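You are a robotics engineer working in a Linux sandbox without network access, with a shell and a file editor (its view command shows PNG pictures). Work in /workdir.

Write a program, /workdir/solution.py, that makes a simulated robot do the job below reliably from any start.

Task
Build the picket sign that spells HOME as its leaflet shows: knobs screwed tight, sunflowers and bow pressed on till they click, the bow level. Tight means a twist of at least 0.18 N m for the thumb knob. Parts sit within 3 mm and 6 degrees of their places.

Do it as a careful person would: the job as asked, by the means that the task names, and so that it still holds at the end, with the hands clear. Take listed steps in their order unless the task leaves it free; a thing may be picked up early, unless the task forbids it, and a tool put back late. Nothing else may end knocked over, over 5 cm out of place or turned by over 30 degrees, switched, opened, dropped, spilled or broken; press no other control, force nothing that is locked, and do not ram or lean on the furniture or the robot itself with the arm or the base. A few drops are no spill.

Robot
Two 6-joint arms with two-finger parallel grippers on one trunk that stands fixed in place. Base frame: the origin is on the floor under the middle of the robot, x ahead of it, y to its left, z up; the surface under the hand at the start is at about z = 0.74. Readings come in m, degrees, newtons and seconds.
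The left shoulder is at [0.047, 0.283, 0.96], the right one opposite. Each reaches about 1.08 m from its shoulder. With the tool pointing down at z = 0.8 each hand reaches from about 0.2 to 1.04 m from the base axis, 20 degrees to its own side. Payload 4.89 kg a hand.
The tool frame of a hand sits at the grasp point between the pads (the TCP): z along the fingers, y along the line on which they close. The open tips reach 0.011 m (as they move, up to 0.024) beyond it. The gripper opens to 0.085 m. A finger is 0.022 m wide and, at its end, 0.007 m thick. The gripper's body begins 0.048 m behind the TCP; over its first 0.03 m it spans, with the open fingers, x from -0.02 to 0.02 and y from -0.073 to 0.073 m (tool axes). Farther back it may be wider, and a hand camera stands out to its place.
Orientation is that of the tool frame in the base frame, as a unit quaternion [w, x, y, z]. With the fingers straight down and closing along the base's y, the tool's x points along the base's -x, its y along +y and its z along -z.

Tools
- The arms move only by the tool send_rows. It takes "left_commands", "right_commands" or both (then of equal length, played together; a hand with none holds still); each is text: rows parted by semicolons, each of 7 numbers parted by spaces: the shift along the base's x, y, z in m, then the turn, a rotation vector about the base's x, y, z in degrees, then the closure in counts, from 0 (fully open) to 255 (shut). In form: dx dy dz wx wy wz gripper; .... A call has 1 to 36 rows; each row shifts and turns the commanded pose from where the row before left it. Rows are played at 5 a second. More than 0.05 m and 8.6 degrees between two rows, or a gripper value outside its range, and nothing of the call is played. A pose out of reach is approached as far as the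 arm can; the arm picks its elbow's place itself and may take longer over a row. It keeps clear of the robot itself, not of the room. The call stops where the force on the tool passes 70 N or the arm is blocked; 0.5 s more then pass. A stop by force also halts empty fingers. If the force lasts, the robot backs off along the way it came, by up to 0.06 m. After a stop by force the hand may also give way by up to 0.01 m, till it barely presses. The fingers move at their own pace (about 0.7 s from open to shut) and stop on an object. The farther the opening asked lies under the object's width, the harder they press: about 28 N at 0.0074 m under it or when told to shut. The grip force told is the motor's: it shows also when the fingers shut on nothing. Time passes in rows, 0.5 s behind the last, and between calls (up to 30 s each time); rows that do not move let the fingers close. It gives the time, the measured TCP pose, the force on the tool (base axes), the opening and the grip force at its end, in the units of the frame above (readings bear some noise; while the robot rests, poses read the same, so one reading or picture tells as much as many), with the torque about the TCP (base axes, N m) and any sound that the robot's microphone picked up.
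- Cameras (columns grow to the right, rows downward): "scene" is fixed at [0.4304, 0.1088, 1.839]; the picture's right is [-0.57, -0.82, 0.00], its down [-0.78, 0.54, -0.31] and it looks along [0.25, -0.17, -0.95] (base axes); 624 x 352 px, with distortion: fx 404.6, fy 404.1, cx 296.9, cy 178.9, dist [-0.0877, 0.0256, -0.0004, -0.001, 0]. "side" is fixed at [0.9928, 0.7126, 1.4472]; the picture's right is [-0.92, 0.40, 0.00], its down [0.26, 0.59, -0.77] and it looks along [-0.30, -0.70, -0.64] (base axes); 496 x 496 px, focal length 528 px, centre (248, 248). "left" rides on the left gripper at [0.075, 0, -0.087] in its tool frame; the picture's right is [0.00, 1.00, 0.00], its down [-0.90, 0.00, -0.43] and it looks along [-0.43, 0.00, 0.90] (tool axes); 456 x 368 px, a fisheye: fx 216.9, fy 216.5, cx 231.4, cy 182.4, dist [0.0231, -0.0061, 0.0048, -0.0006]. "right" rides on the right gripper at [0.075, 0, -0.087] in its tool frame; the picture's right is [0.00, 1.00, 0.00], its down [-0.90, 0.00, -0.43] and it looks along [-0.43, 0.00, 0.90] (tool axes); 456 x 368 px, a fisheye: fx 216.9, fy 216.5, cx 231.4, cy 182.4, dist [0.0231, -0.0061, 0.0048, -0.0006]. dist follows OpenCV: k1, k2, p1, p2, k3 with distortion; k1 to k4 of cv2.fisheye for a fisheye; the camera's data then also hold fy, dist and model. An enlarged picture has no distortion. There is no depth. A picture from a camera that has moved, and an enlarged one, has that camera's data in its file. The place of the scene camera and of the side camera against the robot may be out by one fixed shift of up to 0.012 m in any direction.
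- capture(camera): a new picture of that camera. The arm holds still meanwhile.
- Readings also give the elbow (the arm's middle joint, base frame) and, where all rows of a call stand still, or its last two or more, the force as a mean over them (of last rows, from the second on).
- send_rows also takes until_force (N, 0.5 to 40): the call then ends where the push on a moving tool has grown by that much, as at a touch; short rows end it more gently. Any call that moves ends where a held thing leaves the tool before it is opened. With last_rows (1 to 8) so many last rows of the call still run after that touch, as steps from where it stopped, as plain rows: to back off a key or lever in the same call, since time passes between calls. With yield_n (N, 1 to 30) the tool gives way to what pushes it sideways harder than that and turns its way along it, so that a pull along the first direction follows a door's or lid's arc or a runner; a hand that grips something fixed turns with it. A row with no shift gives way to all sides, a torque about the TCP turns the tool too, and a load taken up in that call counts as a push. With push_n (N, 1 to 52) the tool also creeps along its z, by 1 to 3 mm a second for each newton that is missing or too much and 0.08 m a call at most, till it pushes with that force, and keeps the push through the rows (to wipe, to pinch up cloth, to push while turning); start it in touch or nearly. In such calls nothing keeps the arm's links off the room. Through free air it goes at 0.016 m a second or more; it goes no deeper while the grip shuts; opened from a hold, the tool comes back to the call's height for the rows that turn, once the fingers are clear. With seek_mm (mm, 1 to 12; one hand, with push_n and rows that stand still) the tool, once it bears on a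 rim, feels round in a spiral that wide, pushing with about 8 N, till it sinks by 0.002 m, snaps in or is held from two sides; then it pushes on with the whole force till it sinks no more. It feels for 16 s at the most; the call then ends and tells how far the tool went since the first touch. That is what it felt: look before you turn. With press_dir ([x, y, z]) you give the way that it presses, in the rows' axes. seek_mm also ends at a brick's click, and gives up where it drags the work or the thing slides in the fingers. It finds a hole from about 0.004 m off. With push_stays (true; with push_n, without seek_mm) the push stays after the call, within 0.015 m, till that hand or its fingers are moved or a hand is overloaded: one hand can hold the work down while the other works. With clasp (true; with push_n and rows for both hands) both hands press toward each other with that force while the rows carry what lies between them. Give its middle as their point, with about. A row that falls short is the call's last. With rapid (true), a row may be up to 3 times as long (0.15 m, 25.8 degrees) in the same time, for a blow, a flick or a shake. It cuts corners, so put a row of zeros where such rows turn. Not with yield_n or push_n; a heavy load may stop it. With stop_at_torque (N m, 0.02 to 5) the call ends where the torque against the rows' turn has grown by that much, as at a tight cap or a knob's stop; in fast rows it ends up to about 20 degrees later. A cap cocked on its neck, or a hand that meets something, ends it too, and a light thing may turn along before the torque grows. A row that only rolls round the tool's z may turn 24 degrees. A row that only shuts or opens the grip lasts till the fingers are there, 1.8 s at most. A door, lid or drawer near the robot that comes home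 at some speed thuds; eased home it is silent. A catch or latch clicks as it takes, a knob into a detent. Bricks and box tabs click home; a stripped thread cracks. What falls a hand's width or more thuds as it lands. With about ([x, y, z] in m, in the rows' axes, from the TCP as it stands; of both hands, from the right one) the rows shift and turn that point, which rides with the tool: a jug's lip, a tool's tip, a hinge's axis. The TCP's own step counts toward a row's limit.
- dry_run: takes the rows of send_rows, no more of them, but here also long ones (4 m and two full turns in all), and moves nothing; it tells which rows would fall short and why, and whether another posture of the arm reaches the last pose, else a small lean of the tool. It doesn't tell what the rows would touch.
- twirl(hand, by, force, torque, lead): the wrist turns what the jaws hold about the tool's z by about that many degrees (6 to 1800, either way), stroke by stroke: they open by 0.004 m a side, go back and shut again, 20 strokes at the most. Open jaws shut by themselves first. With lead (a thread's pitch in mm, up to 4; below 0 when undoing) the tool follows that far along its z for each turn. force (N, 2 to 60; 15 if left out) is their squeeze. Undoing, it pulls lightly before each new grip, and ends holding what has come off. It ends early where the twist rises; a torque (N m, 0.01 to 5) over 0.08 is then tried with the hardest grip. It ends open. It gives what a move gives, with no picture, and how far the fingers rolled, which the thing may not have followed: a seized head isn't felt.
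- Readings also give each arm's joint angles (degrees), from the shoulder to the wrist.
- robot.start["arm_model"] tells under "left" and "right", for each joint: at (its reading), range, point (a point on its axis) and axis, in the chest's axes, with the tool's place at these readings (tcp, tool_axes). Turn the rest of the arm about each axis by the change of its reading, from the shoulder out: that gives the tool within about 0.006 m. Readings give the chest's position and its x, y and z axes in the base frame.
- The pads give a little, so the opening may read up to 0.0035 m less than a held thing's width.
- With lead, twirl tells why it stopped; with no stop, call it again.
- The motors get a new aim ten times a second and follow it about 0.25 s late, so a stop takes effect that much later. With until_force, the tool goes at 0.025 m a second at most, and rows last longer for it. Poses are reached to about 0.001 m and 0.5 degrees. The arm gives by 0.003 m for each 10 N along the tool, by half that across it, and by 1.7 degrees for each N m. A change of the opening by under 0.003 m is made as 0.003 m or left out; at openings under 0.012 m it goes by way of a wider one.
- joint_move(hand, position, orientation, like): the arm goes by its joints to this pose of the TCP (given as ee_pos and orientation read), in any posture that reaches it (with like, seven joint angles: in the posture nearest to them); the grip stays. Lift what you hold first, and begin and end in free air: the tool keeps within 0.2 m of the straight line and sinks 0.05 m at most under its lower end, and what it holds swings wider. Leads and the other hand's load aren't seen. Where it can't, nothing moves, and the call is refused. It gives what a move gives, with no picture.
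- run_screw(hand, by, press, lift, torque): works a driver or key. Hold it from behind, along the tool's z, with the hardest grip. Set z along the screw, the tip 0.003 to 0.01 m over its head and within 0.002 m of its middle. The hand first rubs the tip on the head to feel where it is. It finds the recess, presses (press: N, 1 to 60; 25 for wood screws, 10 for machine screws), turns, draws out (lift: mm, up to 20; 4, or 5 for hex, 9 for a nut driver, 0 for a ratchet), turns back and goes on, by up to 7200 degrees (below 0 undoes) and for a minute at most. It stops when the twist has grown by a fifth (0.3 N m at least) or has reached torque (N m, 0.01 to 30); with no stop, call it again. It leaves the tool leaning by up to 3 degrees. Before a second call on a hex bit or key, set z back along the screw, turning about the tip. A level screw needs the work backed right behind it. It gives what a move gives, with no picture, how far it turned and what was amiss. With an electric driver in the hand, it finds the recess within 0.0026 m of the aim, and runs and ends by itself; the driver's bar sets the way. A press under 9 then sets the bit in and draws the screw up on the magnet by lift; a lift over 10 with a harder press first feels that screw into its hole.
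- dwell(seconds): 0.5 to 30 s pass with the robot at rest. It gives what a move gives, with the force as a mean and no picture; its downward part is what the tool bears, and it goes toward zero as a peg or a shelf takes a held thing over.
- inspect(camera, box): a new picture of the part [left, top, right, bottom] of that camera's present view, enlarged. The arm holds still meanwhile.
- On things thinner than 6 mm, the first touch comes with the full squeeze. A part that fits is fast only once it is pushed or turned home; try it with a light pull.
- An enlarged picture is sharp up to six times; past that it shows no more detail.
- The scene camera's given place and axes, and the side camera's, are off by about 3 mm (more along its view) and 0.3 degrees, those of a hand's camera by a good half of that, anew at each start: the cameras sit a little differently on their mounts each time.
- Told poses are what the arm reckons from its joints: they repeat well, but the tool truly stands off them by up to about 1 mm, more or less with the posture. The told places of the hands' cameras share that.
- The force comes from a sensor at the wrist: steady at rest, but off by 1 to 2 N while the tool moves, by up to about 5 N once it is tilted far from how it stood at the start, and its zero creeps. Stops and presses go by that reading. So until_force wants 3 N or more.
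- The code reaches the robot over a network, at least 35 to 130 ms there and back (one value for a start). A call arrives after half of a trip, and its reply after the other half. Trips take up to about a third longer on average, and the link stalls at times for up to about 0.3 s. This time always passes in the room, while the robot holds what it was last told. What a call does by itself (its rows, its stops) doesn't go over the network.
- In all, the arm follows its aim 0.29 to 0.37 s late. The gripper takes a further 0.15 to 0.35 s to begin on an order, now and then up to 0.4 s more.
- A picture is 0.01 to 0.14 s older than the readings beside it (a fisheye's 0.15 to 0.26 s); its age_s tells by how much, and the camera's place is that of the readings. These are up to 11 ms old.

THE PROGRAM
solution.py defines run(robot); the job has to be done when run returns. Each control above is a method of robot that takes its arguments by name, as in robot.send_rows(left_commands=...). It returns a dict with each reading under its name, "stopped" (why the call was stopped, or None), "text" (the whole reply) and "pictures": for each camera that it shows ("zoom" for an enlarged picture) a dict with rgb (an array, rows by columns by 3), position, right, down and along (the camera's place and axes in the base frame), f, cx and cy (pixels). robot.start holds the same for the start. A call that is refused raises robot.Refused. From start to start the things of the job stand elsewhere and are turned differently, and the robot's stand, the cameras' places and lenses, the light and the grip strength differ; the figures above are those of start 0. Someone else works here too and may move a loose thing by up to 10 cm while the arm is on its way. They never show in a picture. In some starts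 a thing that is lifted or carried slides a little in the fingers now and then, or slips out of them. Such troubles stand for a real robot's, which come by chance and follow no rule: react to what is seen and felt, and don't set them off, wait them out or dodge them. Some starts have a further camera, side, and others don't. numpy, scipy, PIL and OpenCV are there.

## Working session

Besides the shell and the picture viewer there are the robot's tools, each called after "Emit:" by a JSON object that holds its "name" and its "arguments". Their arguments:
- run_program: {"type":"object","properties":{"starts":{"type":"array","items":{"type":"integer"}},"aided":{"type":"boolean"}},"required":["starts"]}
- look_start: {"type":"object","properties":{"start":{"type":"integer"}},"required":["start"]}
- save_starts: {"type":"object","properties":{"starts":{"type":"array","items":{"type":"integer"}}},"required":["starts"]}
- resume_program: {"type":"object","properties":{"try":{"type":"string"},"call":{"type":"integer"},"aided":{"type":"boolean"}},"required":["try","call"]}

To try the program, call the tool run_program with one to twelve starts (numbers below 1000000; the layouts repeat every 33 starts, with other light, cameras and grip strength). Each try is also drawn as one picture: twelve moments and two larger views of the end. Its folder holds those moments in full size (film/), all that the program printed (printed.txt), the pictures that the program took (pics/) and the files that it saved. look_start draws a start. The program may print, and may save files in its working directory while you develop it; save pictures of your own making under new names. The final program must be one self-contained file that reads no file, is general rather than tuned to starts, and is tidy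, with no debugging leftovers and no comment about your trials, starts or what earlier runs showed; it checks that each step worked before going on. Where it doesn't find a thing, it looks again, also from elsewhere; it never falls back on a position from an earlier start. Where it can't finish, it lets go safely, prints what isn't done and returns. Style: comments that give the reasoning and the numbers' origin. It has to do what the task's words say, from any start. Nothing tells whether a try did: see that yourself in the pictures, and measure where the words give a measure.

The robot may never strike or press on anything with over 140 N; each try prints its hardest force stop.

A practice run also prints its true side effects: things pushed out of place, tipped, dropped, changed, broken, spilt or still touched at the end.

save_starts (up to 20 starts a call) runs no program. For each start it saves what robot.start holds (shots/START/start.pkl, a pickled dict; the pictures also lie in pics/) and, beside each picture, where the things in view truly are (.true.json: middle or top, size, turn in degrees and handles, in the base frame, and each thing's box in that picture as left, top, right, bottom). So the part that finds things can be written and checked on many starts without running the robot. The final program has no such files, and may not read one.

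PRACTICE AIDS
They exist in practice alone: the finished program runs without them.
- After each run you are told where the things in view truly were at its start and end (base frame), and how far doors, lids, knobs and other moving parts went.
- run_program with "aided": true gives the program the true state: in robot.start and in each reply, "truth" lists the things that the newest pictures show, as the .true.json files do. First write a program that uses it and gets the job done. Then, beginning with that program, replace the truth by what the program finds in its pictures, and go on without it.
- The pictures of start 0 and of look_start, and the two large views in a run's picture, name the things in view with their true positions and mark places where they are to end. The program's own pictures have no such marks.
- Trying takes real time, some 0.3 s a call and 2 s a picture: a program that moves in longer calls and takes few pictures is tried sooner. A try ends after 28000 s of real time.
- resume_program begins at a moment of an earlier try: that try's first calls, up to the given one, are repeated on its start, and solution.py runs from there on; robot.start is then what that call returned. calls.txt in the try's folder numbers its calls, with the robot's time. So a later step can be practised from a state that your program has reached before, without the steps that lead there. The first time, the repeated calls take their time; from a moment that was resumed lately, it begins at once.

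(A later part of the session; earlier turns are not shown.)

View /workdir/m.png

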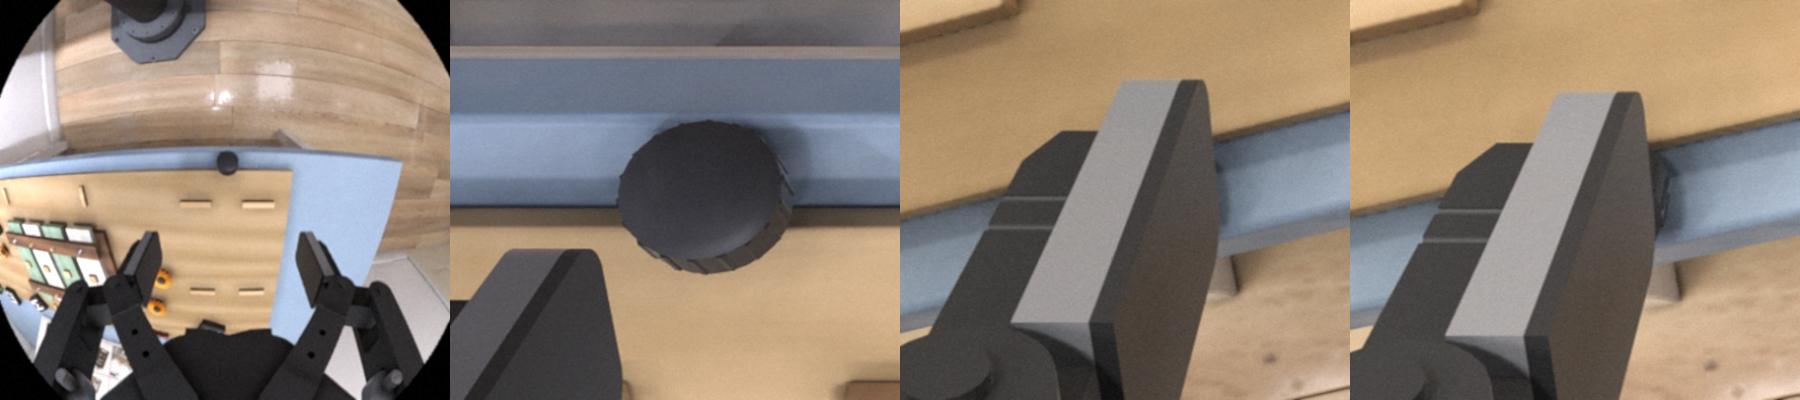

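```bash
cd /workdir && ls && wc -l src/*.py && cat src/55_grasp.py
```

```text
build.py
dev
m.png
m2.png
mont.py
pics
runs
shots
show_truth.py
solution.py
src
start0
    33 src/05_dev.py
   125 src/10_geom.py
   110 src/20_models.py
   256 src/30_fit.py
   262 src/40_survey.py
   173 src/50_arm.py
   179 src/55_grasp.py
   417 src/60_scene.py
   289 src/70_handling.py
   360 src/80_job.py
  2204 total


# ---------------------------------------------------------------- grasps

class Part:
    """A piece of the kit. A plaque's name is known only once it has been read."""

    def __init__(self, kind, pose):
        self.kind, self.name, self.pose = kind, kind, pose
        self.spot, self.seat = (0, 0, 0), None  # once mounted: its place (mm) and pose on the back
        self.fast = False  # whether it has been felt to go home
        self.failed, self.put_off = [], 0  # grasps that didn't work; how often none was found

    @property
    def model(self):
        return MODELS[self.name]

    @property
    def bodies(self):
        return self.model.at(self.pose)

    @property
    def middle(self):
        return carry(self.pose, self.model.middle)

    @property
    def corners(self):
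        return carry(self.pose, self.model.corners)

    def surround(self, margin):
        """Points round the part, for framing a picture."""
        return np.vstack([self.corners + margin * way for way in SIX_WAYS])


# A pair of faces to take a part by, in mm and degrees. spins: the turns of the jaws that meet them
# (0 closes along the part's y); middle, tips: the heights of the faces' middle and of the finger
# tips; offsets: how far along the faces the grip may lie from the part's middle; pitch: how far the
# tool may lean about its closing line and still mount the part; aside: the shift in the tool's x
# and y by which the held part uncovers its place for the hand's camera.
Faces = collections.namedtuple('Faces', 'spins width middle tips offsets pitch aside cost')


class Grip:
    """How a kind is held and put on, in mm.

    entry: how far over its place the part first meets what it goes onto.
    rest: how far over its place it stops under a light push, once it is on.
    """

    def __init__(self, faces, entry, rest=0):
        self.faces, self.entry, self.rest = faces, entry * MM, rest * MM


ALONG_Y, ALONG_X, EVERY_WAY = (0, 180), (90, 270), range(0, 360, 30)
STUB = PEG_TOP - 2 * PLANK  # what stands out of the rails
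# A picket's boss offers less hold than its edges, but is free however the picket has fallen.
PICKET_GRIP = Grip([Faces(ALONG_Y, 52, 5, 2.2, (0, -20, 20, -40, 40), 20, (0, 55), 0),
                    Faces(ALONG_Y, 15.6, 12.8, 10, (0,), 0, (0, 55), 2.5),
                    Faces(ALONG_X, 15.6, 12.8, 10, (0,), 20, (-45, 0), 2.5)], PEG_TOP)
GRIPS = {
    'white picket': PICKET_GRIP,
    'green picket': PICKET_GRIP,
    'rail': Grip([Faces(ALONG_X, 26, 5, 2.2, (0, -15, 15, -66, 66), 30, (0, 40), 0)],
                 PEG_TOP - PLANK),
    'knob': Grip([Faces(EVERY_WAY, 27.2, 10.5, 4, (0,), 0, (0, 0), 0)], STUB, rest=6),
    'sunflower': Grip([Faces(EVERY_WAY, 37, 15, 7, (0,), 10, (0, 0), 0)], STUB, rest=1.6),
    'plaque': Grip([Faces(ALONG_Y, 50, 10, 6, (0, -10, 10), 20, (-40, 0), 0),
                    Faces(ALONG_X, 56, 10, 6, (0, -10, 10), 20, (-40, 0), 0.2)], BOSS_TOP - PLANK),
    'bow': Grip([Faces(ALONG_Y, 46, 6, 2.2, (0,), 10, (0, 0), 0),
                 Faces(ALONG_X, 11.4, 6, 2.2, (0,), 10, (0, 0), 0.2)], POST_TOP - POST_SHOULDER),
}
# The small parts may be found lying any way up. They right themselves from these leans (degrees),
# about two thirds of those at which their weight passes over the edge of their foot.
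TUMBLING = {'knob': 25, 'sunflower': 25, 'bow': 35}


class Grasp:
    """One way to hold a part. In the part's frame, tool is the tool's pose and centre the place
    between the pads; dodge shifts the fingers away from what the part lies on or beside."""

    def __init__(self, faces, spin, pitch, offset, dodge):
        self.name = spin, faces.width, offset
        self.faces, self.spin, self.pitch, self.width = faces, spin, pitch, faces.width * MM
        self.centre = rot_z(spin) @ [offset * MM, 0, faces.middle * MM]
        self.cost = abs(offset) / 30 + np.linalg.norm(dodge) / (2 * MM)
        axes = rot_z(spin) @ rot([0, pitch, 0]) @ DOWN
        depth, lean = (faces.middle - faces.tips) * MM, np.radians(abs(pitch))
        if abs(pitch) <= 30:  # a leaning pad's corner mustn't come much lower than upright tips do
            dodge = dodge + UP * max(0.0, 9 * MM * np.sin(lean) - depth * (1 - np.cos(lean)))
        self.tool = frame(self.centre + dodge - axes[:, 2] * (tip_reach(self.width) - depth), axes)
        self.firm = depth + dodge @ axes[:, 2] > -1 * MM  # the tips still come to the faces' middle


def grasps_of(part, mounting):
    """The grasps that suit a part: those to mount it with, or all by which it can be moved."""
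    up, small = part.pose[2, :3], part.kind in TUMBLING
    for faces in GRIPS[part.kind].faces:
        if mounting:
            pitches = range(-faces.pitch, faces.pitch + 1, 5)
        else:
            pitches = range(-180, 180, 10) if small else range(-30, 31, 10)
        for spin in faces.spins:
            dodges = [up * lift for lift in ((0, 2, 4, 6) if tilt(part.pose) > 3 else (0,))]
            if small and not (mounting and part.kind == 'knob'):  # a knob turns on the tool's axis
                dodges += [np.cross(up, rot_z(spin)[:, 1]) * shift for shift in (-6, 6)]
            for pitch, offset, dodge in itertools.product(pitches, faces.offsets, dodges):
                yield Grasp(faces, spin, pitch, offset, dodge * MM)


@functools.lru_cache(maxsize=None)
def hand_cloud(opening_mm):
    """Points on the fingers, the gripper's body, the camera and the wrist, in the tool frame."""
    solids = gripper_solids(opening_mm * MM) + [
        prism(oblong(20, 100, -25, 25), -76, -135), prism(oblong(-55, 55, -55, 55), -140, -300)]
    points = []
    for solid in solids:
        faces = ConvexHull(solid.corners).simplices
        for edge in {tuple(sorted(pair)) for face in faces for pair in itertools.combinations(face, 2)}:
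            a, b = solid.corners[list(edge)]
            count = int(np.linalg.norm(a - b) / max(0.004, solid.radius / 5)) + 2
            points.append(np.linspace(a, b, count))
    return np.unique(np.vstack(points).round(5), axis=0)


def clearance(points, bodies, far=0.03):
    """The least distance from the points to the (solid, pose) bodies, up to far."""
    least = far
    for solid, pose in bodies:
        near = np.linalg.norm(points - carry(pose, solid.middle), axis=1) < solid.radius + least
        if near.any():
            least = min(least, solid.gap(carry(inverse(pose), points[near])).min())
    return least


def hand_at(pose, opening):
    return carry(pose, hand_cloud(round(opening / MM)))


def alike(pose, model):
    """The poses in which a part looks the same as in this one."""
    return [pose @ frame(axes=rot_z(turn)) for turn in range(0, 360, model.period or 30)]


def turn_between(a, b):
    return np.linalg.norm(rotvec(a[:3, :3] @ b[:3, :3].T))


def nearest_alike(pose, model, other):
    """Of the poses that look like this one, that which is turned most like the other."""
    if model.period == ROUND:
        return frame(pose[:3, 3], rot(swing(other[:3, 2], pose[:3, 2])) @ other[:3, :3])
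    return min(alike(pose, model), key=lambda turned: turn_between(turned, other))


def lean_of(tool):
    return angle(tool[:3, 2], -UP)


class Carry:
    """A plan to bring a part somewhere: the arm, its grasp, how far the jaws open round the part,
    and the part's pose at the end."""

    def __init__(self, arm, grasp, opening, goal, cost):
        self.arm, self.grasp, self.opening, self.goal, self.cost = arm, grasp, opening, goal, cost


class Load:
    """A part in an arm's jaws; hold is its pose in the tool frame, origin where it lay."""

    def __init__(self, arm, part, grasp, hold):
        self.arm, self.part, self.grasp, self.hold = arm, part, grasp, hold
        self.width, self.origin = arm.opening, part.pose

    @property
    def pose(self):
        return self.arm.pose @ self.hold

    def tool_for(self, pose):
        return pose @ inverse(self.hold)
```

```bash
cd /workdir && cat src/70_handling.py
```

```text
# ---------------------------------------------------------------- picking up and putting down

GIVE = 0.3 * MM  # how far the arm gives along the tool for each newton
SQUEEZE = 0.0  # the opening that asks for the full grip


def lean_cost(tool):
    return lean_of(tool) / 30 + (lean_of(tool) / 28) ** 2


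class Handling(Scene):
    """Choosing a grasp, taking a part with it and laying it down again."""

    # ---- planning

    def picks(self, part, mounting):
        """All ways to take a part where it lies, as (cost, arm, grasp), cheapest first."""
        if part.model.period == ROUND:  # turn its frame so that spin 0 closes along a level line
            axis = part.pose[:3, 2]
            level = unit(np.cross(UP, axis * [1, 1, 0] if 1 < tilt(part.pose) < 179 else [1, 0, 0]))
            across = unit(np.cross(level, axis))
            part.pose = frame(part.pose[:3, 3], np.c_[across, np.cross(axis, across), axis])
        found = []
        for grasp in grasps_of(part, mounting):
            tool = part.pose @ grasp.tool
            if grasp.firm and lean_of(tool) < 50:
                cost = (grasp.cost + grasp.faces.cost * (3 if mounting else 1) + lean_cost(tool)
                        + abs(lean_and_spin(tool[:3, :3])[1]) / 400
                        + 3 * part.failed.count(grasp.name))
                found += [(cost + (arm is not self.arm_for(part)), arm, grasp)
                          for arm in self.arms if self.may_go(arm, tool)]
        return sorted(found, key=lambda pick: pick[0])

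    def may_go(self, arm, tool):
        """Whether an arm can work at this pose and just above it, clear of the parked one."""
        other = self.arms[arm is self.arms[0]]
        return (arm.reaches(tool) and arm.reaches(shifted(tool, 0.035 * UP))
                and arm.sense * (tool[1, 3] - self.berth(other)[1, 3]) > 0.18)

    def crowding(self, tool, opening, bodies):
        """A cost for how near the hand comes to things; infinite where it would hit them."""
        points = hand_at(tool, opening)
        ground = self.room.over_ground(points)
        gap = min(clearance(points, bodies), clearance(points, self.room.leaflet) - 0.008)
        if ground < 0 or gap < -1.5 * MM:
            return np.inf
        return (max(0.0, 1.5 - ground / MM) + max(0.0, 4 - gap / MM)) / 1.5

    def plan(self, part, picks, goals):
        """The cheapest way to carry a part, or None; goals(grasp) gives (cost, pose) to end in."""
        best, others = Carry(None, None, None, None, np.inf), self.others(part)
        for cost, arm, grasp in picks:
            if cost >= best.cost:
                break
            tool = part.pose @ grasp.tool
            # Wide jaws forgive more; narrow ones fit between neighbours.
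            crowded, opening = min(
                (self.crowding(tool, opening, others) + extra, opening) for extra, opening in
                ((0, grasp.width + 0.016), (1, grasp.width + 0.008)))
            if cost + crowded >= best.cost:
                continue
            ends = [(cost + crowded + extra + lean_cost(goal @ grasp.tool)
                     + turn_between(goal @ grasp.tool, tool) / 400, goal) for extra, goal in goals(grasp)]
            for total, goal in sorted(ends, key=lambda end: end[0]):
                if total < best.cost and self.may_go(arm, goal @ grasp.tool):
                    total += self.crowding(goal @ grasp.tool, grasp.width + 0.004, others)
                    if total < best.cost:
                        best = Carry(arm, grasp, opening, goal, total)
        return best

    def plan_mounting(self, part, target):
        goals = [(0, goal) for goal in alike(target, part.model)]
        return self.plan(part, self.picks(part, True), lambda grasp: goals)

    def free_spots(self, part, target):
        """Flat places to put a part down: bare table, or the two lanes of the board beside the
        back, which carry no support sticks, or where such a part lay at first. The nearest to the
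        target come first."""
        others, spots = self.others(part) + self.room.leaflet, []

        def patch(margin):
            low, high = part.model.corners.min(0) - margin, part.model.corners.max(0) + margin
            return list(itertools.product(*np.linspace(low, high, 24).T[:2], [0.006]))

        wide, narrow = patch(0.012), patch(0)
        for x, y in itertools.product(np.arange(-0.13, 0.3, 0.03), np.arange(-0.57, 0.58, 0.03)):
            lane = 0.18 < abs(y) < 0.25
            pose = frame(np.r_[carry(self.back.pose, [x, y, 0])[:2], BOARD_Z if lane else TABLE_Z],
                         self.back.pose[:3, :3])
            area = carry(pose, wide)
            on_board = within(self.room.board, area)
            if ((on_board.all() and np.ptp(area[:, 1]) < 0.09 if lane else not on_board.any())
                    and within(self.room.table, area, 0.02).all() and clearance(area, others) > 0.008):
                spots.append(pose)
        for kind, pose in self.beds:
            uneven = tilt(part.pose) > 3 and np.linalg.norm((pose - part.pose)[:2, 3]) < 0.01
            if (MODELS[kind] is MODELS[part.kind] and not uneven
                    and clearance(carry(pose, narrow), others) > 0.004):
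                spots.append(pose)
        return sorted(spots, key=lambda pose: np.linalg.norm((pose - target)[:2, 3]))

    @staticmethod
    def lay_downs(part, grasp, spot):
        """Poses in which to let a part go on a spot, with their costs. The hand can't lean more
        than 45 degrees, but a small part rights itself from a lean, and one that is upside down
        gains by being laid on its side."""
        found, spun, righting = [], rot_z(grasp.spin), TUMBLING.get(part.kind, 0)
        turns = range(0, 360, 30 if part.kind in TUMBLING else 180)
        for left in {grasp.pitch - np.clip(grasp.pitch, -lean, lean) for lean in (25, 35, 45)}:
            if left and not righting:
                continue
            tipped = frame(axes=spun @ rot([0, -left, 0]) @ spun.T)
            lowest = min(carry(tipped, part.model.corners)[:, 2].min(),
                         hand_at(tipped @ grasp.tool, grasp.width)[:, 2].min() - 1.5 * MM)
            cost = abs(left) / (12 if abs(left) <= righting else 3)
            found += [(cost, shifted(spot @ frame(axes=rot_z(turn)) @ tipped, -lowest * UP))
                      for turn in turns]
        return found

    def plan_restaging(self, part, target):
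        """A way to lay a part down somewhere from where it can be mounted."""
        picks, plans = self.picks(part, False), [Carry(None, None, None, None, np.inf)]
        lying, tried = part.pose, []
        for spot in self.free_spots(part, target):
            if any(np.linalg.norm((spot - other)[:2, 3]) < 0.05 for other in tried):
                continue
            part.pose = spot
            onward = self.plan_mounting(part, target).cost
            part.pose = lying
            if onward < 5:
                tried.append(spot)
                plans.append(self.plan(part, picks, functools.partial(self.lay_downs, part, spot=spot)))
                plans[-1].cost += onward
            if plans[-1].cost < 6 or len(tried) > 7:
                break
        return min(plans, key=lambda plan: plan.cost)

    # ---- taking

    @staticmethod
    def touch_down(arm, way, steps, force=5):
        """Move by the steps (mm) along a direction till something pushes back; short steps stop
        more gently. Tells whether something did."""
        return bool(arm.play([np.r_[way * step * MM, 0, 0, 0] for step in steps], until_force=force))

    def hover(self, arm, tool, opening):
        arm.aim_jaws(opening)
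        self.travel(arm, self.standoff(arm, shifted(tool, -0.045 * tool[:3, 2]), 0.005))

    def straddle(self, arm, tool):
        """Bring the open fingers down round a part; False if they land on something."""
        way = tool[:3, 2]
        arm.settle(shifted(tool, -0.027 * way))
        touched = self.touch_down(arm, way, [4] * 5 + [2, 2, 1, 1, 1])
        short = (tool - arm.pose)[:3, 3] @ way
        if touched and short > 2.5 * MM:
            note('    BLOCKED', short)  #DEV
            return False
        arm.settle(shifted(tool, -way * (short + MM if touched else 0)))
        return True

    def refit(self, part, views):
        """Improve a located part's pose with a further picture; False if it has been moved."""
        if not self.shows(views[-1], part):
            note('    MOVED')  #DEV
            return False
        lean = 0.2 if tilt(part.pose) < 1 else 2
        part.pose = fit_pose(part.model, part.pose, views, CLOSE, (2, 2, 2, lean, lean, 2),
                             self.others(part)).pose
        note('    refit', show(part.pose))  #DEV
        return True

    def close_on(self, part, plan, views):
        """Go in, correcting the aim with a picture before and after, and shut the jaws."""
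        arm, grasp = plan.arm, plan.grasp
        self.hover(arm, part.pose @ grasp.tool, plan.opening)
        views = views + [arm.picture(part.surround(0.008))]
        if not self.refit(part, views):
            return False
        if not self.straddle(arm, part.pose @ grasp.tool):
            part.failed.append(grasp.name)
            return False
        if not self.refit(part, views + [arm.picture(part.surround(0.006))]):
            return False
        aside, way = (part.pose @ grasp.tool - arm.pose)[:3, 3], arm.pose[:3, 2]
        arm.settle(shifted(arm.pose, aside - way * (aside @ way)))
        arm.jaws(SQUEEZE)
        note('    gripped', arm.opening, 'hold', show(inverse(arm.pose) @ part.pose))  #DEV
        if -4.5 * MM < arm.opening - grasp.width < 2 * MM:  # the pads may give by 3.5 mm
            return True
        note('    WRONG WIDTH')  #DEV
        part.failed.append(grasp.name)
        arm.jaws(plan.opening)
        return False

    def take(self, part, plan, views):
        """Pick a part up; returns the load, or None."""
        arm = plan.arm
        if not self.close_on(part, plan, views):
            arm.slide(-0.04 * arm.pose[:3, 2])
            return None
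        hold = inverse(arm.pose) @ part.pose
        # The pads centre the part between them, while it still lies at the height it had.
        hold = shifted(hold, [0, -carry(hold, plan.grasp.centre)[1], 0])
        arm.load = load = Load(arm, part, plan.grasp, hold)
        self.look_at_load(load, (1.5, 1, 0.2, 0.3, 0.3, 2))
        if self.touch_down(arm, UP, [5] * 6, 6):  # no part weighs a newton, so it is caught
            note('    CAUGHT')  #DEV
            part.failed.append(plan.grasp.name)
            self.let_go(load)
            return None
        part.fast = False
        return load

    def look_at_load(self, load, spread=None):
        """Measure how the part sits in the jaws; tells whether it was seen well.

        Without a spread, it is taken for one that may have slid down or swung between the pads.
        """
        part, far = load.part, spread is None
        spread = spread or (0.5, 0.2, 2, 0.3, 1.5, 0.7)
        if part.kind == 'sunflower':  # its heart alone doesn't show a lean
            spread = spread[:3] + STILL[3:]
        part.pose = load.pose
        view = load.arm.picture(part.surround(0.005))

        def fit_from(hold):
            return fit_pose(part.model, view.tool @ hold, [view], (4,) + CLOSE, spread,
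                            axes=view.tool[:3, :3])

        fit = fit_from(load.hold)
        if far and fit.share < 0.5:
            pads = frame(carry(load.hold, load.grasp.centre))
            best = max((fit_from(shifted(pads, [x, 0, z]) @ frame(axes=rot([0, pitch, 0]))
                                 @ inverse(pads) @ load.hold)
                        for x, z, pitch in itertools.product((-0.004, 0, 0.004), (0, 0.005),
                                                             (-14, -7, 0, 7, 14))),
                       key=lambda fit: fit.share)
            note('    SLID? %.2f %.2f' % (fit.share, best.share))  #DEV
            fit = best if best.share > fit.share + 0.1 else fit
        hold, part.pose = inverse(view.tool) @ fit.pose, fit.pose
        note('    in hand', view.number, 'shift', (hold - load.hold)[:3, 3] * 1000, 'turn', rotvec(hold[:3, :3] @ load.hold[:3, :3].T), 'share %.2f' % fit.share, 'w', load.arm.opening)  #DEV
        load.hold = hold
        return fit.share > 0.25

    # ---- putting down

    @staticmethod
    def unload(arm):
        """Draw back till the tool no longer presses, or it would spring forward when opened."""
        for _ in range(4):
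            if arm.force[2] > 2.5:
                arm.slide(UP * GIVE * (arm.force[2] + 1), rest=2)

    def let_go(self, load, spare=0.003):
        """Take the push off, open just enough and draw the fingers out."""
        arm = load.arm
        arm.load, load.part.pose = None, load.pose
        self.unload(arm)
        arm.jaws(load.width + spare)
        arm.slide(-0.03 * arm.pose[:3, 2], 0.01)

    def put_down(self, load, goal):
        self.travel(load.arm, shifted(load.tool_for(goal), UP * 0.03))
        self.look_at_load(load)
        if not load.arm.move(shifted(load.tool_for(goal), UP * 0.008), rest=0, until_force=6):
            self.touch_down(load.arm, -UP, [1] * 22, 4)
        self.let_go(load, 0.01)

    def set_aside(self, load):
        """Lay a part down flat on a free place, or else where it was taken from."""
        part, others = load.part, self.others(load.part)
        note('    SET ASIDE')  #DEV
        for spot in self.free_spots(part, load.origin):
            goal = nearest_alike(spot, part.model, load.pose)
            tool = load.tool_for(goal)
            if self.may_go(load.arm, tool) and self.crowding(tool, load.width + 0.01, others) < 2:
                return self.put_down(load, goal)
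        return self.put_down(load, load.origin)

    @staticmethod
    def give_up_load(arm):
        """After a slip: the part lies somewhere below the hand."""
        load, arm.load = arm.load, None
        note('    DROPPED at', show(load.pose), arm.reply['time_s'])  #DEV
        load.part.pose = frame(np.r_[load.pose[:2, 3], BOARD_Z], rot_z(heading(load.pose)))
        arm.jaws(load.width + 0.004)
```

```bash
cd /workdir && cat src/80_job.py
```

```text
# ---------------------------------------------------------------- the job

def leaflet_steps():
    """The leaflet's order: each part's name and its place (mm) on the back."""
    outer, inner = COLUMNS[::3], COLUMNS[1:3]
    return (
        [(colour + ' picket', (0, y, 0)) for colour, y in zip(['white', 'green'] * 2, COLUMNS)]
        + [('rail', (x, 0, PLANK)) for x in ROWS[::-1]]
        + [('knob', (x, y, 2 * PLANK)) for y in outer for x in ROWS[::-1]]
        + [('sunflower', (x, y, 2 * PLANK)) for y in inner for x in ROWS[::-1]]
        + [(name, (0, y, PLANK)) for name, y in zip(['H', 'wreath', 'M', 'E'], COLUMNS)]
        + [('bow', (POST_X, COLUMNS[1], PLANK + POST_SHOULDER))])


TWIST = 0.25  # N m for a knob: the 0.18 asked for, with room for the sensor's error
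CLICKING = ('sunflower', 'bow')


def has_clicked(arm):
    return 'snap' in arm.heard or 'click' in arm.heard


class Job(Handling):
    """The leaflet's steps, each checked by touch and by sight."""

    def place_of(self, spot):
        return self.back.pose @ frame(np.array(spot) * MM)

    def host_of(self, part, spot):
        """The part that this one goes onto."""
        if part.kind == 'plaque':
            return next(other for other in self.mounted if other.spot == (0, spot[1], 0))
        if part.kind == 'bow':
            return next(other for other in self.mounted if other.name == 'wreath')
        return self.back

    # ---- putting a part on

    def look_from_above(self, load, host, seat):
        """Hold the part just over its place, a little aside so that the camera sees that place."""
        arm, grip = load.arm, GRIPS[load.part.kind]
        tool = load.tool_for(host.pose @ seat)
        inward = np.sign(tool[:3, 1] @ (arm.base - tool[:3, 3]))
        aside = tool[:3, :2] @ np.multiply(load.grasp.faces.aside, [MM, inward * MM]) * [1, 1, 0]
        self.travel(arm, self.standoff(arm, shifted(tool, aside + UP * (grip.entry + 0.045)), 0.005))
        return self.follow_sign([arm.picture(self.back.surround(0.02))])

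    def sight(self, load, host, seat):
        """Measure both the part and what it goes onto; as one camera sees both from one pose, its
        own errors cancel.

        seat is the part's place in the host's frame. Returns the tool's pose for it, or None if
        the part can't be put on as it is held.
        """
        arm, part = load.arm, load.part
        if not self.look_from_above(load, host, seat):
            self.find_sign(arm)
            self.look_from_above(load, host, seat)
        if not self.look_at_load(load):
            return None
        foot = (host.pose @ seat)[:3, 3]
        if host is self.back:  # of the pegs that the part takes, the one nearest to the camera
            body, eye = part.model.at(host.pose @ seat), (arm.pose @ arm.mount)[:3, 3]
            feet = carry(host.pose, outline(list(itertools.product(ROWS, COLUMNS)), seat[2, 3] / MM + 3))
            foot = min((foot for foot in feet if clearance(foot[None], body) < 0),
                       key=lambda foot: np.linalg.norm(foot - eye))
        close = arm.picture(foot + UP * GRIPS[part.kind].entry + 0.014 * SIX_WAYS)
        fit = fit_pose(host.model, host.pose, [close], FINE, (1, 1, 0.05, 0.01, 0.01, 0.01),
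                       self.others(host))
        note('    host', close.number, (fit.pose - host.pose)[:3, 3] * 1000, 'share %.2f' % fit.share, fit.count, 'UNSEEN' * (fit.share < 0.4))  #DEV
        tool = load.tool_for((fit.pose if fit.share > 0.4 else host.pose) @ seat)
        # A knob is turned about the tool's axis, so it has to lie on that axis.
        askew = part.kind == 'knob' and (lean_of(tool) > 3 or np.hypot(*load.hold[:2, 3]) > 2 * MM)
        if askew or not arm.reaches(tool) or self.crowding(tool, load.width, self.others(part)) > 99:
            note('    BAD HOLD', show(load.hold), arm.reaches(tool), self.crowding(tool, load.width, self.others(part)))  #DEV
            return None
        return tool

    def insert(self, load, tool):
        """Lower the part onto its pegs, feeling for them if it lands on top; tells if it is on."""
        arm, grip = load.arm, GRIPS[load.part.kind]

        def height():
            return arm.pose[2, 3] - tool[2, 3]

        tool = shifted(tool, np.array(MISS.pop(len(self.mounted), (0, 0, 0))) * MM)  #DEV
        if arm.move(shifted(tool, UP * (grip.entry + 0.012)), rest=0, until_force=8):
            note('    IN THE WAY', height())  #DEV
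            return False
        arm.settle(shifted(tool, UP * (grip.entry + 0.004)))
        quick = max(0, round((grip.entry / MM - 7) / 3))
        self.touch_down(arm, -UP, [1] * 9 + [3] * quick + [1] * 10)
        note('    down: height %.1f' % (height() * 1000), 'off', (arm.pose - tool)[:2, 3] * 1000, 'force', arm.force, bool(arm.reply['stopped']), arm.heard)  #DEV
        halfway = (grip.entry + grip.rest) / 2
        home = min(halfway, grip.rest + 2 * MM)
        if home < height() < grip.entry + MM:  # on a chamfer, or it rubs: a firmer push will do
            self.touch_down(arm, -UP, [1] * round((height() - grip.rest) / MM + 6), 9)
            note('    PUSHED: height %.1f' % (height() * 1000), 'off', (arm.pose - tool)[:2, 3] * 1000, arm.heard)  #DEV
        if height() > halfway:  # only then: on a part that is on, the spiral would drag the sign
            arm.wait(2, push_n=10, seek_mm=3, press_dir=[0, 0, -1])
            note('    SEEK: height %.1f' % (height() * 1000), 'off', (arm.pose - tool)[:2, 3] * 1000, 'force', arm.force, bool(arm.reply['stopped']), arm.heard)  #DEV
        strayed = np.linalg.norm((arm.pose - tool)[:2, 3]) > 6 * MM  # it has slid off sideways
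        return has_clicked(arm) or height() < home and not strayed

    def put_on(self, load, host, seat):
        """Tells whether the part could be brought onto its pegs."""
        load.arm.heard = ''
        for _ in range(3):
            tool = self.sight(load, host, seat)
            if tool is None:
                break
            if self.insert(load, tool):
                return True
            self.unload(load.arm)
            if self.touch_down(load.arm, UP, [2] * 14, 8):  # it is on after all, and holds
                return True
        return False

    # ---- fastening

    def screw(self, arm):
        """Run a knob down its six turns of 1 mm; tells whether it ended tight."""
        start = arm.pose[2, 3]
        for _ in range(5):
            stopped = arm.read(self.robot.twirl(hand=arm.side, by=1800, force=15, torque=TWIST,
                                                lead=1.0))['stopped']
            note('    twirl: sunk %.1f' % ((start - arm.pose[2, 3]) * 1000), 'force', arm.force, extras(arm.reply))  #DEV
            if stopped or start - arm.pose[2, 3] > 0.008:  # any deeper, the tips would meet the rail
                break
        arm.jaws(0.04)
        arm.slide(0.03 * UP, 0.01)
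        return 'torque asked for' in (stopped or '')

    @staticmethod
    def press(arm, most):
        """Push down by about 3 N a step till it clicks: a sunflower takes 10 N, the bow 20 N.
        Sinking by 3 mm with no click means that the fingers slide."""
        start = arm.pose[2, 3]
        for _ in range(20):
            if has_clicked(arm) or arm.force[2] > most or start - arm.pose[2, 3] > 3 * MM:
                break
            arm.slide(-UP * 1.5 * MM, rest=2)
        note('    press: sunk %.1f' % ((start - arm.pose[2, 3]) * 1000), 'force', arm.force, arm.heard or 'NO CLICK')  #DEV
        return has_clicked(arm)

    def fasten(self, load):
        """Finish what the part needs and leave it; tells whether it is fast."""
        if load.part.kind == 'knob':
            load.arm.load = None
            return self.screw(load.arm)
        fast = load.part.kind not in CLICKING or self.press(load.arm, 30)
        self.let_go(load)
        return fast

    def fasten_again(self, load):
        """A second go at a part that stands on its peg: grip a knob anew, or press on the top of
        the others with shut fingers, which don't slide."""
        arm, part = load.arm, load.part
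        tool = load.tool_for(part.pose)
        note('    AGAIN')  #DEV
        if part.kind == 'knob':
            self.hover(arm, tool, load.width + 0.012)
            return self.straddle(arm, tool) and self.screw(arm)
        top = np.r_[part.pose[:2, 3], part.corners[:, 2].max() + tip_reach(0)]
        tool = frame(top, rot_z(lean_and_spin(tool[:3, :3])[1]) @ DOWN)
        self.hover(arm, tool, 0)
        arm.settle(shifted(tool, UP * 0.008))
        self.touch_down(arm, -UP, [1] * 14)
        fast = self.press(arm, 36)
        arm.slide(0.04 * UP, 0.01)
        return fast

    def level_bow(self, load, place):
        """Turn the bow on its post till it is level."""
        arm = load.arm
        note('    LEVEL BOW')  #DEV
        tool = load.tool_for(load.part.pose)
        self.hover(arm, tool, load.width + 0.008)
        if self.straddle(arm, tool):
            arm.jaws(SQUEEZE)
            arm.move(load.tool_for(frame(load.part.pose[:3, 3], place[:3, :3])), until_force=10)
        self.let_go(load)

    # ---- checking

    def check(self, arm, part, host, seat):
        """Look at a part that has been put on from two sides, and set its pose to what is seen.
        Returns how far it stands over its place, or None if it isn't there."""
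        part.pose = host.pose @ seat
        arm.aim_jaws(FULL_OPENING)
        axes, views = rot_z(lean_and_spin(arm.pose[:3, :3])[1]) @ DOWN, []
        for side in (1, -1):
            offset = 0.04 * side * axes[:, 1] + 0.1 * UP
            self.go(arm, self.standoff(arm, frame(part.middle + offset, axes)))
            if not views:
                self.follow_sign([arm.picture(self.back.surround(0.02))])
                part.pose = host.pose @ seat
            views.append(arm.picture(part.surround(0.01)))
        place, others = part.pose, self.others(part)
        # The others' height has been felt; a knob's hasn't, as the fingers regrip it all the time.
        heights = (0, 0.003, 0.006) if part.kind == 'knob' else (0,)
        fits = [fit_pose(part.model, shifted(place, UP * height), views, CLOSE,
                         (2, 2, 0.05, 0.01, 0.01, 4), others) for height in heights]
        note('    check', views[0].number, (fits[0].pose - place)[:2, 3] * 1000, 'turn %.2f' % wrap(heading(fits[0].pose) - heading(place)), 'shares', np.array([f.share for f in fits]))  #DEV
        fit = max(fits, key=lambda fit: fit.share + 0.1 * (fit is fits[0]))
        if fit.share < 0.3 or np.linalg.norm((fit.pose - place)[:2, 3]) > 0.004:
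            note('    NOT IN PLACE')  #DEV
            return None
        part.pose = fit.pose
        return fit.pose[2, 3] - place[2, 3]

    def mount(self, load, goal, spot):
        """Put the held part on at the goal pose; tells whether it sits there and is fast."""
        part, arm = load.part, load.arm
        host = self.host_of(part, spot)
        seat = inverse(self.place_of(host.spot)) @ goal
        if not self.put_on(load, host, seat):
            self.set_aside(load)
            return False
        part.fast = self.fasten(load)
        height = self.check(arm, part, host, seat)
        if height is not None and (not part.fast or part.kind == 'knob' and height > 2 * MM):
            part.fast = self.fasten_again(load)
            height = self.check(arm, part, host, seat)
        for _ in range(2):
            if (part.kind == 'bow' and height is not None
                    and abs(wrap(heading(part.pose) - heading(self.back.pose), 180)) > 3):
                self.level_bow(load, host.pose @ seat)
                height = self.check(arm, part, host, seat)
        return part.fast and height is not None and height < 2 * MM

    @staticmethod
    def sits(part, place):
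        """Whether a part that has been fastened is within the task's 3 mm and 6 degrees."""
        pose = nearest_alike(part.pose, part.model, place)
        turn = tilt(pose) if part.model.period == ROUND else turn_between(pose, place)
        return part.fast and np.linalg.norm((pose - place)[:3, 3]) < 3 * MM and turn < 6

    # ---- the steps

    def next_part(self, name, target):
        """The loose part to use: of those that may be the one named, the nearest to its place."""
        fitting = [part for part in self.loose if part.name == name]
        unread = [part for part in self.loose if part.name == 'plaque' and name in (*LETTERS, 'wreath')]
        side = np.sign(carry(inverse(self.back.pose), target[:3, 3])[1].round(3))
        return min(fitting or unread, default=None, key=lambda part: (
            np.linalg.norm(part.middle - target[:3, 3]) + part.put_off - self.on_sign(part)
            - 3 * side * np.clip(part.middle[1] - self.back.pose[1, 3], -0.1, 0.1)))

    def bring(self, part, views, spot):
        """One go with a located part: mount it, or lay it so that it can be mounted next time."""
        target = self.place_of(spot)
        plan = self.plan_mounting(part, target)
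        direct = plan.cost < 9
        if not direct:
            other = self.plan_restaging(part, target)
            plan, direct = (other, False) if other.cost < np.inf else (plan, True)
        if plan.cost == np.inf:  # it may be easier once its neighbours are gone, or seen anew
            note('  NO PLAN')  #DEV
            part.put_off += 1
            return False
        note('  plan', 'direct' if direct else 'RESTAGE', plan.arm.side, plan.grasp.name, 'pitch', plan.grasp.pitch, 'open %.0f' % (plan.opening * 1000), 'cost %.1f' % plan.cost, 'goal', show(plan.goal))  #DEV
        try:
            load = self.take(part, plan, views)
            if load and direct:
                return self.mount(load, plan.goal, spot)
            if load:
                self.put_down(load, plan.goal)
        except Dropped:
            self.give_up_load(plan.arm)
        return False

    def do_step(self, name, spot):
        misses = 0
        for _ in range(14):  # reading the plaques alone may take four rounds
            part = self.next_part(name, self.place_of(spot))
            views = part and self.locate(part, self.arm_for(part), (0, 45, -45)[misses % 3])
            if not views or part.name == 'plaque':
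                misses += 1
                note('  MISS', misses)  #DEV
                if part is None or misses % 2 == 0:
                    self.survey()
            elif part.name == name and (self.sits(part, self.place_of(spot))
                                        or self.bring(part, views, spot)):
                part.spot, part.seat = spot, inverse(self.back.pose) @ part.pose
                self.loose.remove(part)
                self.mounted.append(part)
                return
        raise Unfinished(f"the {name} didn't go on")

    def steps_left(self):
        done = [part.spot for part in self.mounted]
        return [(name, spot) for name, spot in leaflet_steps() if spot not in done]

    def look_over(self):
        """See the finished sign once more; a top part that has left its place is loose again."""
        for arm in self.arms:
            own = [part for part in self.mounted
                   if part.spot[1] * arm.sense > 0 and part.model not in (PICKET, RAIL)]
            points, views = np.vstack([part.surround(0.005) for part in own]), []
            arm.aim_jaws(FULL_OPENING)
            for x in (0, 0.09):
                self.travel(arm, self.standoff(arm, frame(points.mean(0) + [x, 0, 0.11], DOWN)))
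                views.append(arm.picture(points))
            self.follow_sign(views)
            for part in own:
                if not any(self.shows(view, part) for view in views):
                    note('  GONE', part.name, part.spot)  #DEV
                    self.mounted.remove(part)
                    self.loose.append(part)

    def prepare(self):
        for arm in self.arms:
            self.park(arm)
        self.survey()
        self.beds = [(part.kind, part.pose) for part in self.loose]
        for arm in self.arms[::-1]:
            self.calibrate(arm)

    def build(self):
        for _ in range(2):
            for name, spot in self.steps_left():
                checkpoint(self, '%02d' % len(self.mounted))  #DEV
                note('STEP', len(self.mounted), name, spot, 't', max(a.reply['time_s'] for a in self.arms))  #DEV
                self.do_step(name, spot)
                if len(self.mounted) == STOP: return  #DEV
            self.look_over()
            if not self.steps_left():
                return

    def withdraw(self):
        """Lay down what is still held and take both hands clear."""
        for arm in sorted(self.arms, key=lambda arm: arm.pose[2, 3]):
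            try:
                if arm.load:
                    self.set_aside(arm.load)
            except Dropped:
                self.give_up_load(arm)
            self.park(arm)


MISS, STOP = {}, 99  #DEV
def run(robot):
    robot = Counted(robot)  #DEV
    if STATE: globals()['Job'] = functools.partial(restore, blob=STATE, cls=globals()['Job'])  #DEV
    job = Job(robot)
    if STATE: job.prepare = lambda: 0  #DEV
    try:
        job.prepare()
        job.build()
    except (Unfinished, robot.Refused) as reason:
        print('Stopped:', reason)
    try:
        job.withdraw()
    except (Unfinished, robot.Refused) as reason:
        print("The hands couldn't be taken clear:", reason)
    left = [name for name, _ in job.steps_left()]
    print('Not mounted: ' + ', '.join(left) if left else 'The sign is finished.')
```

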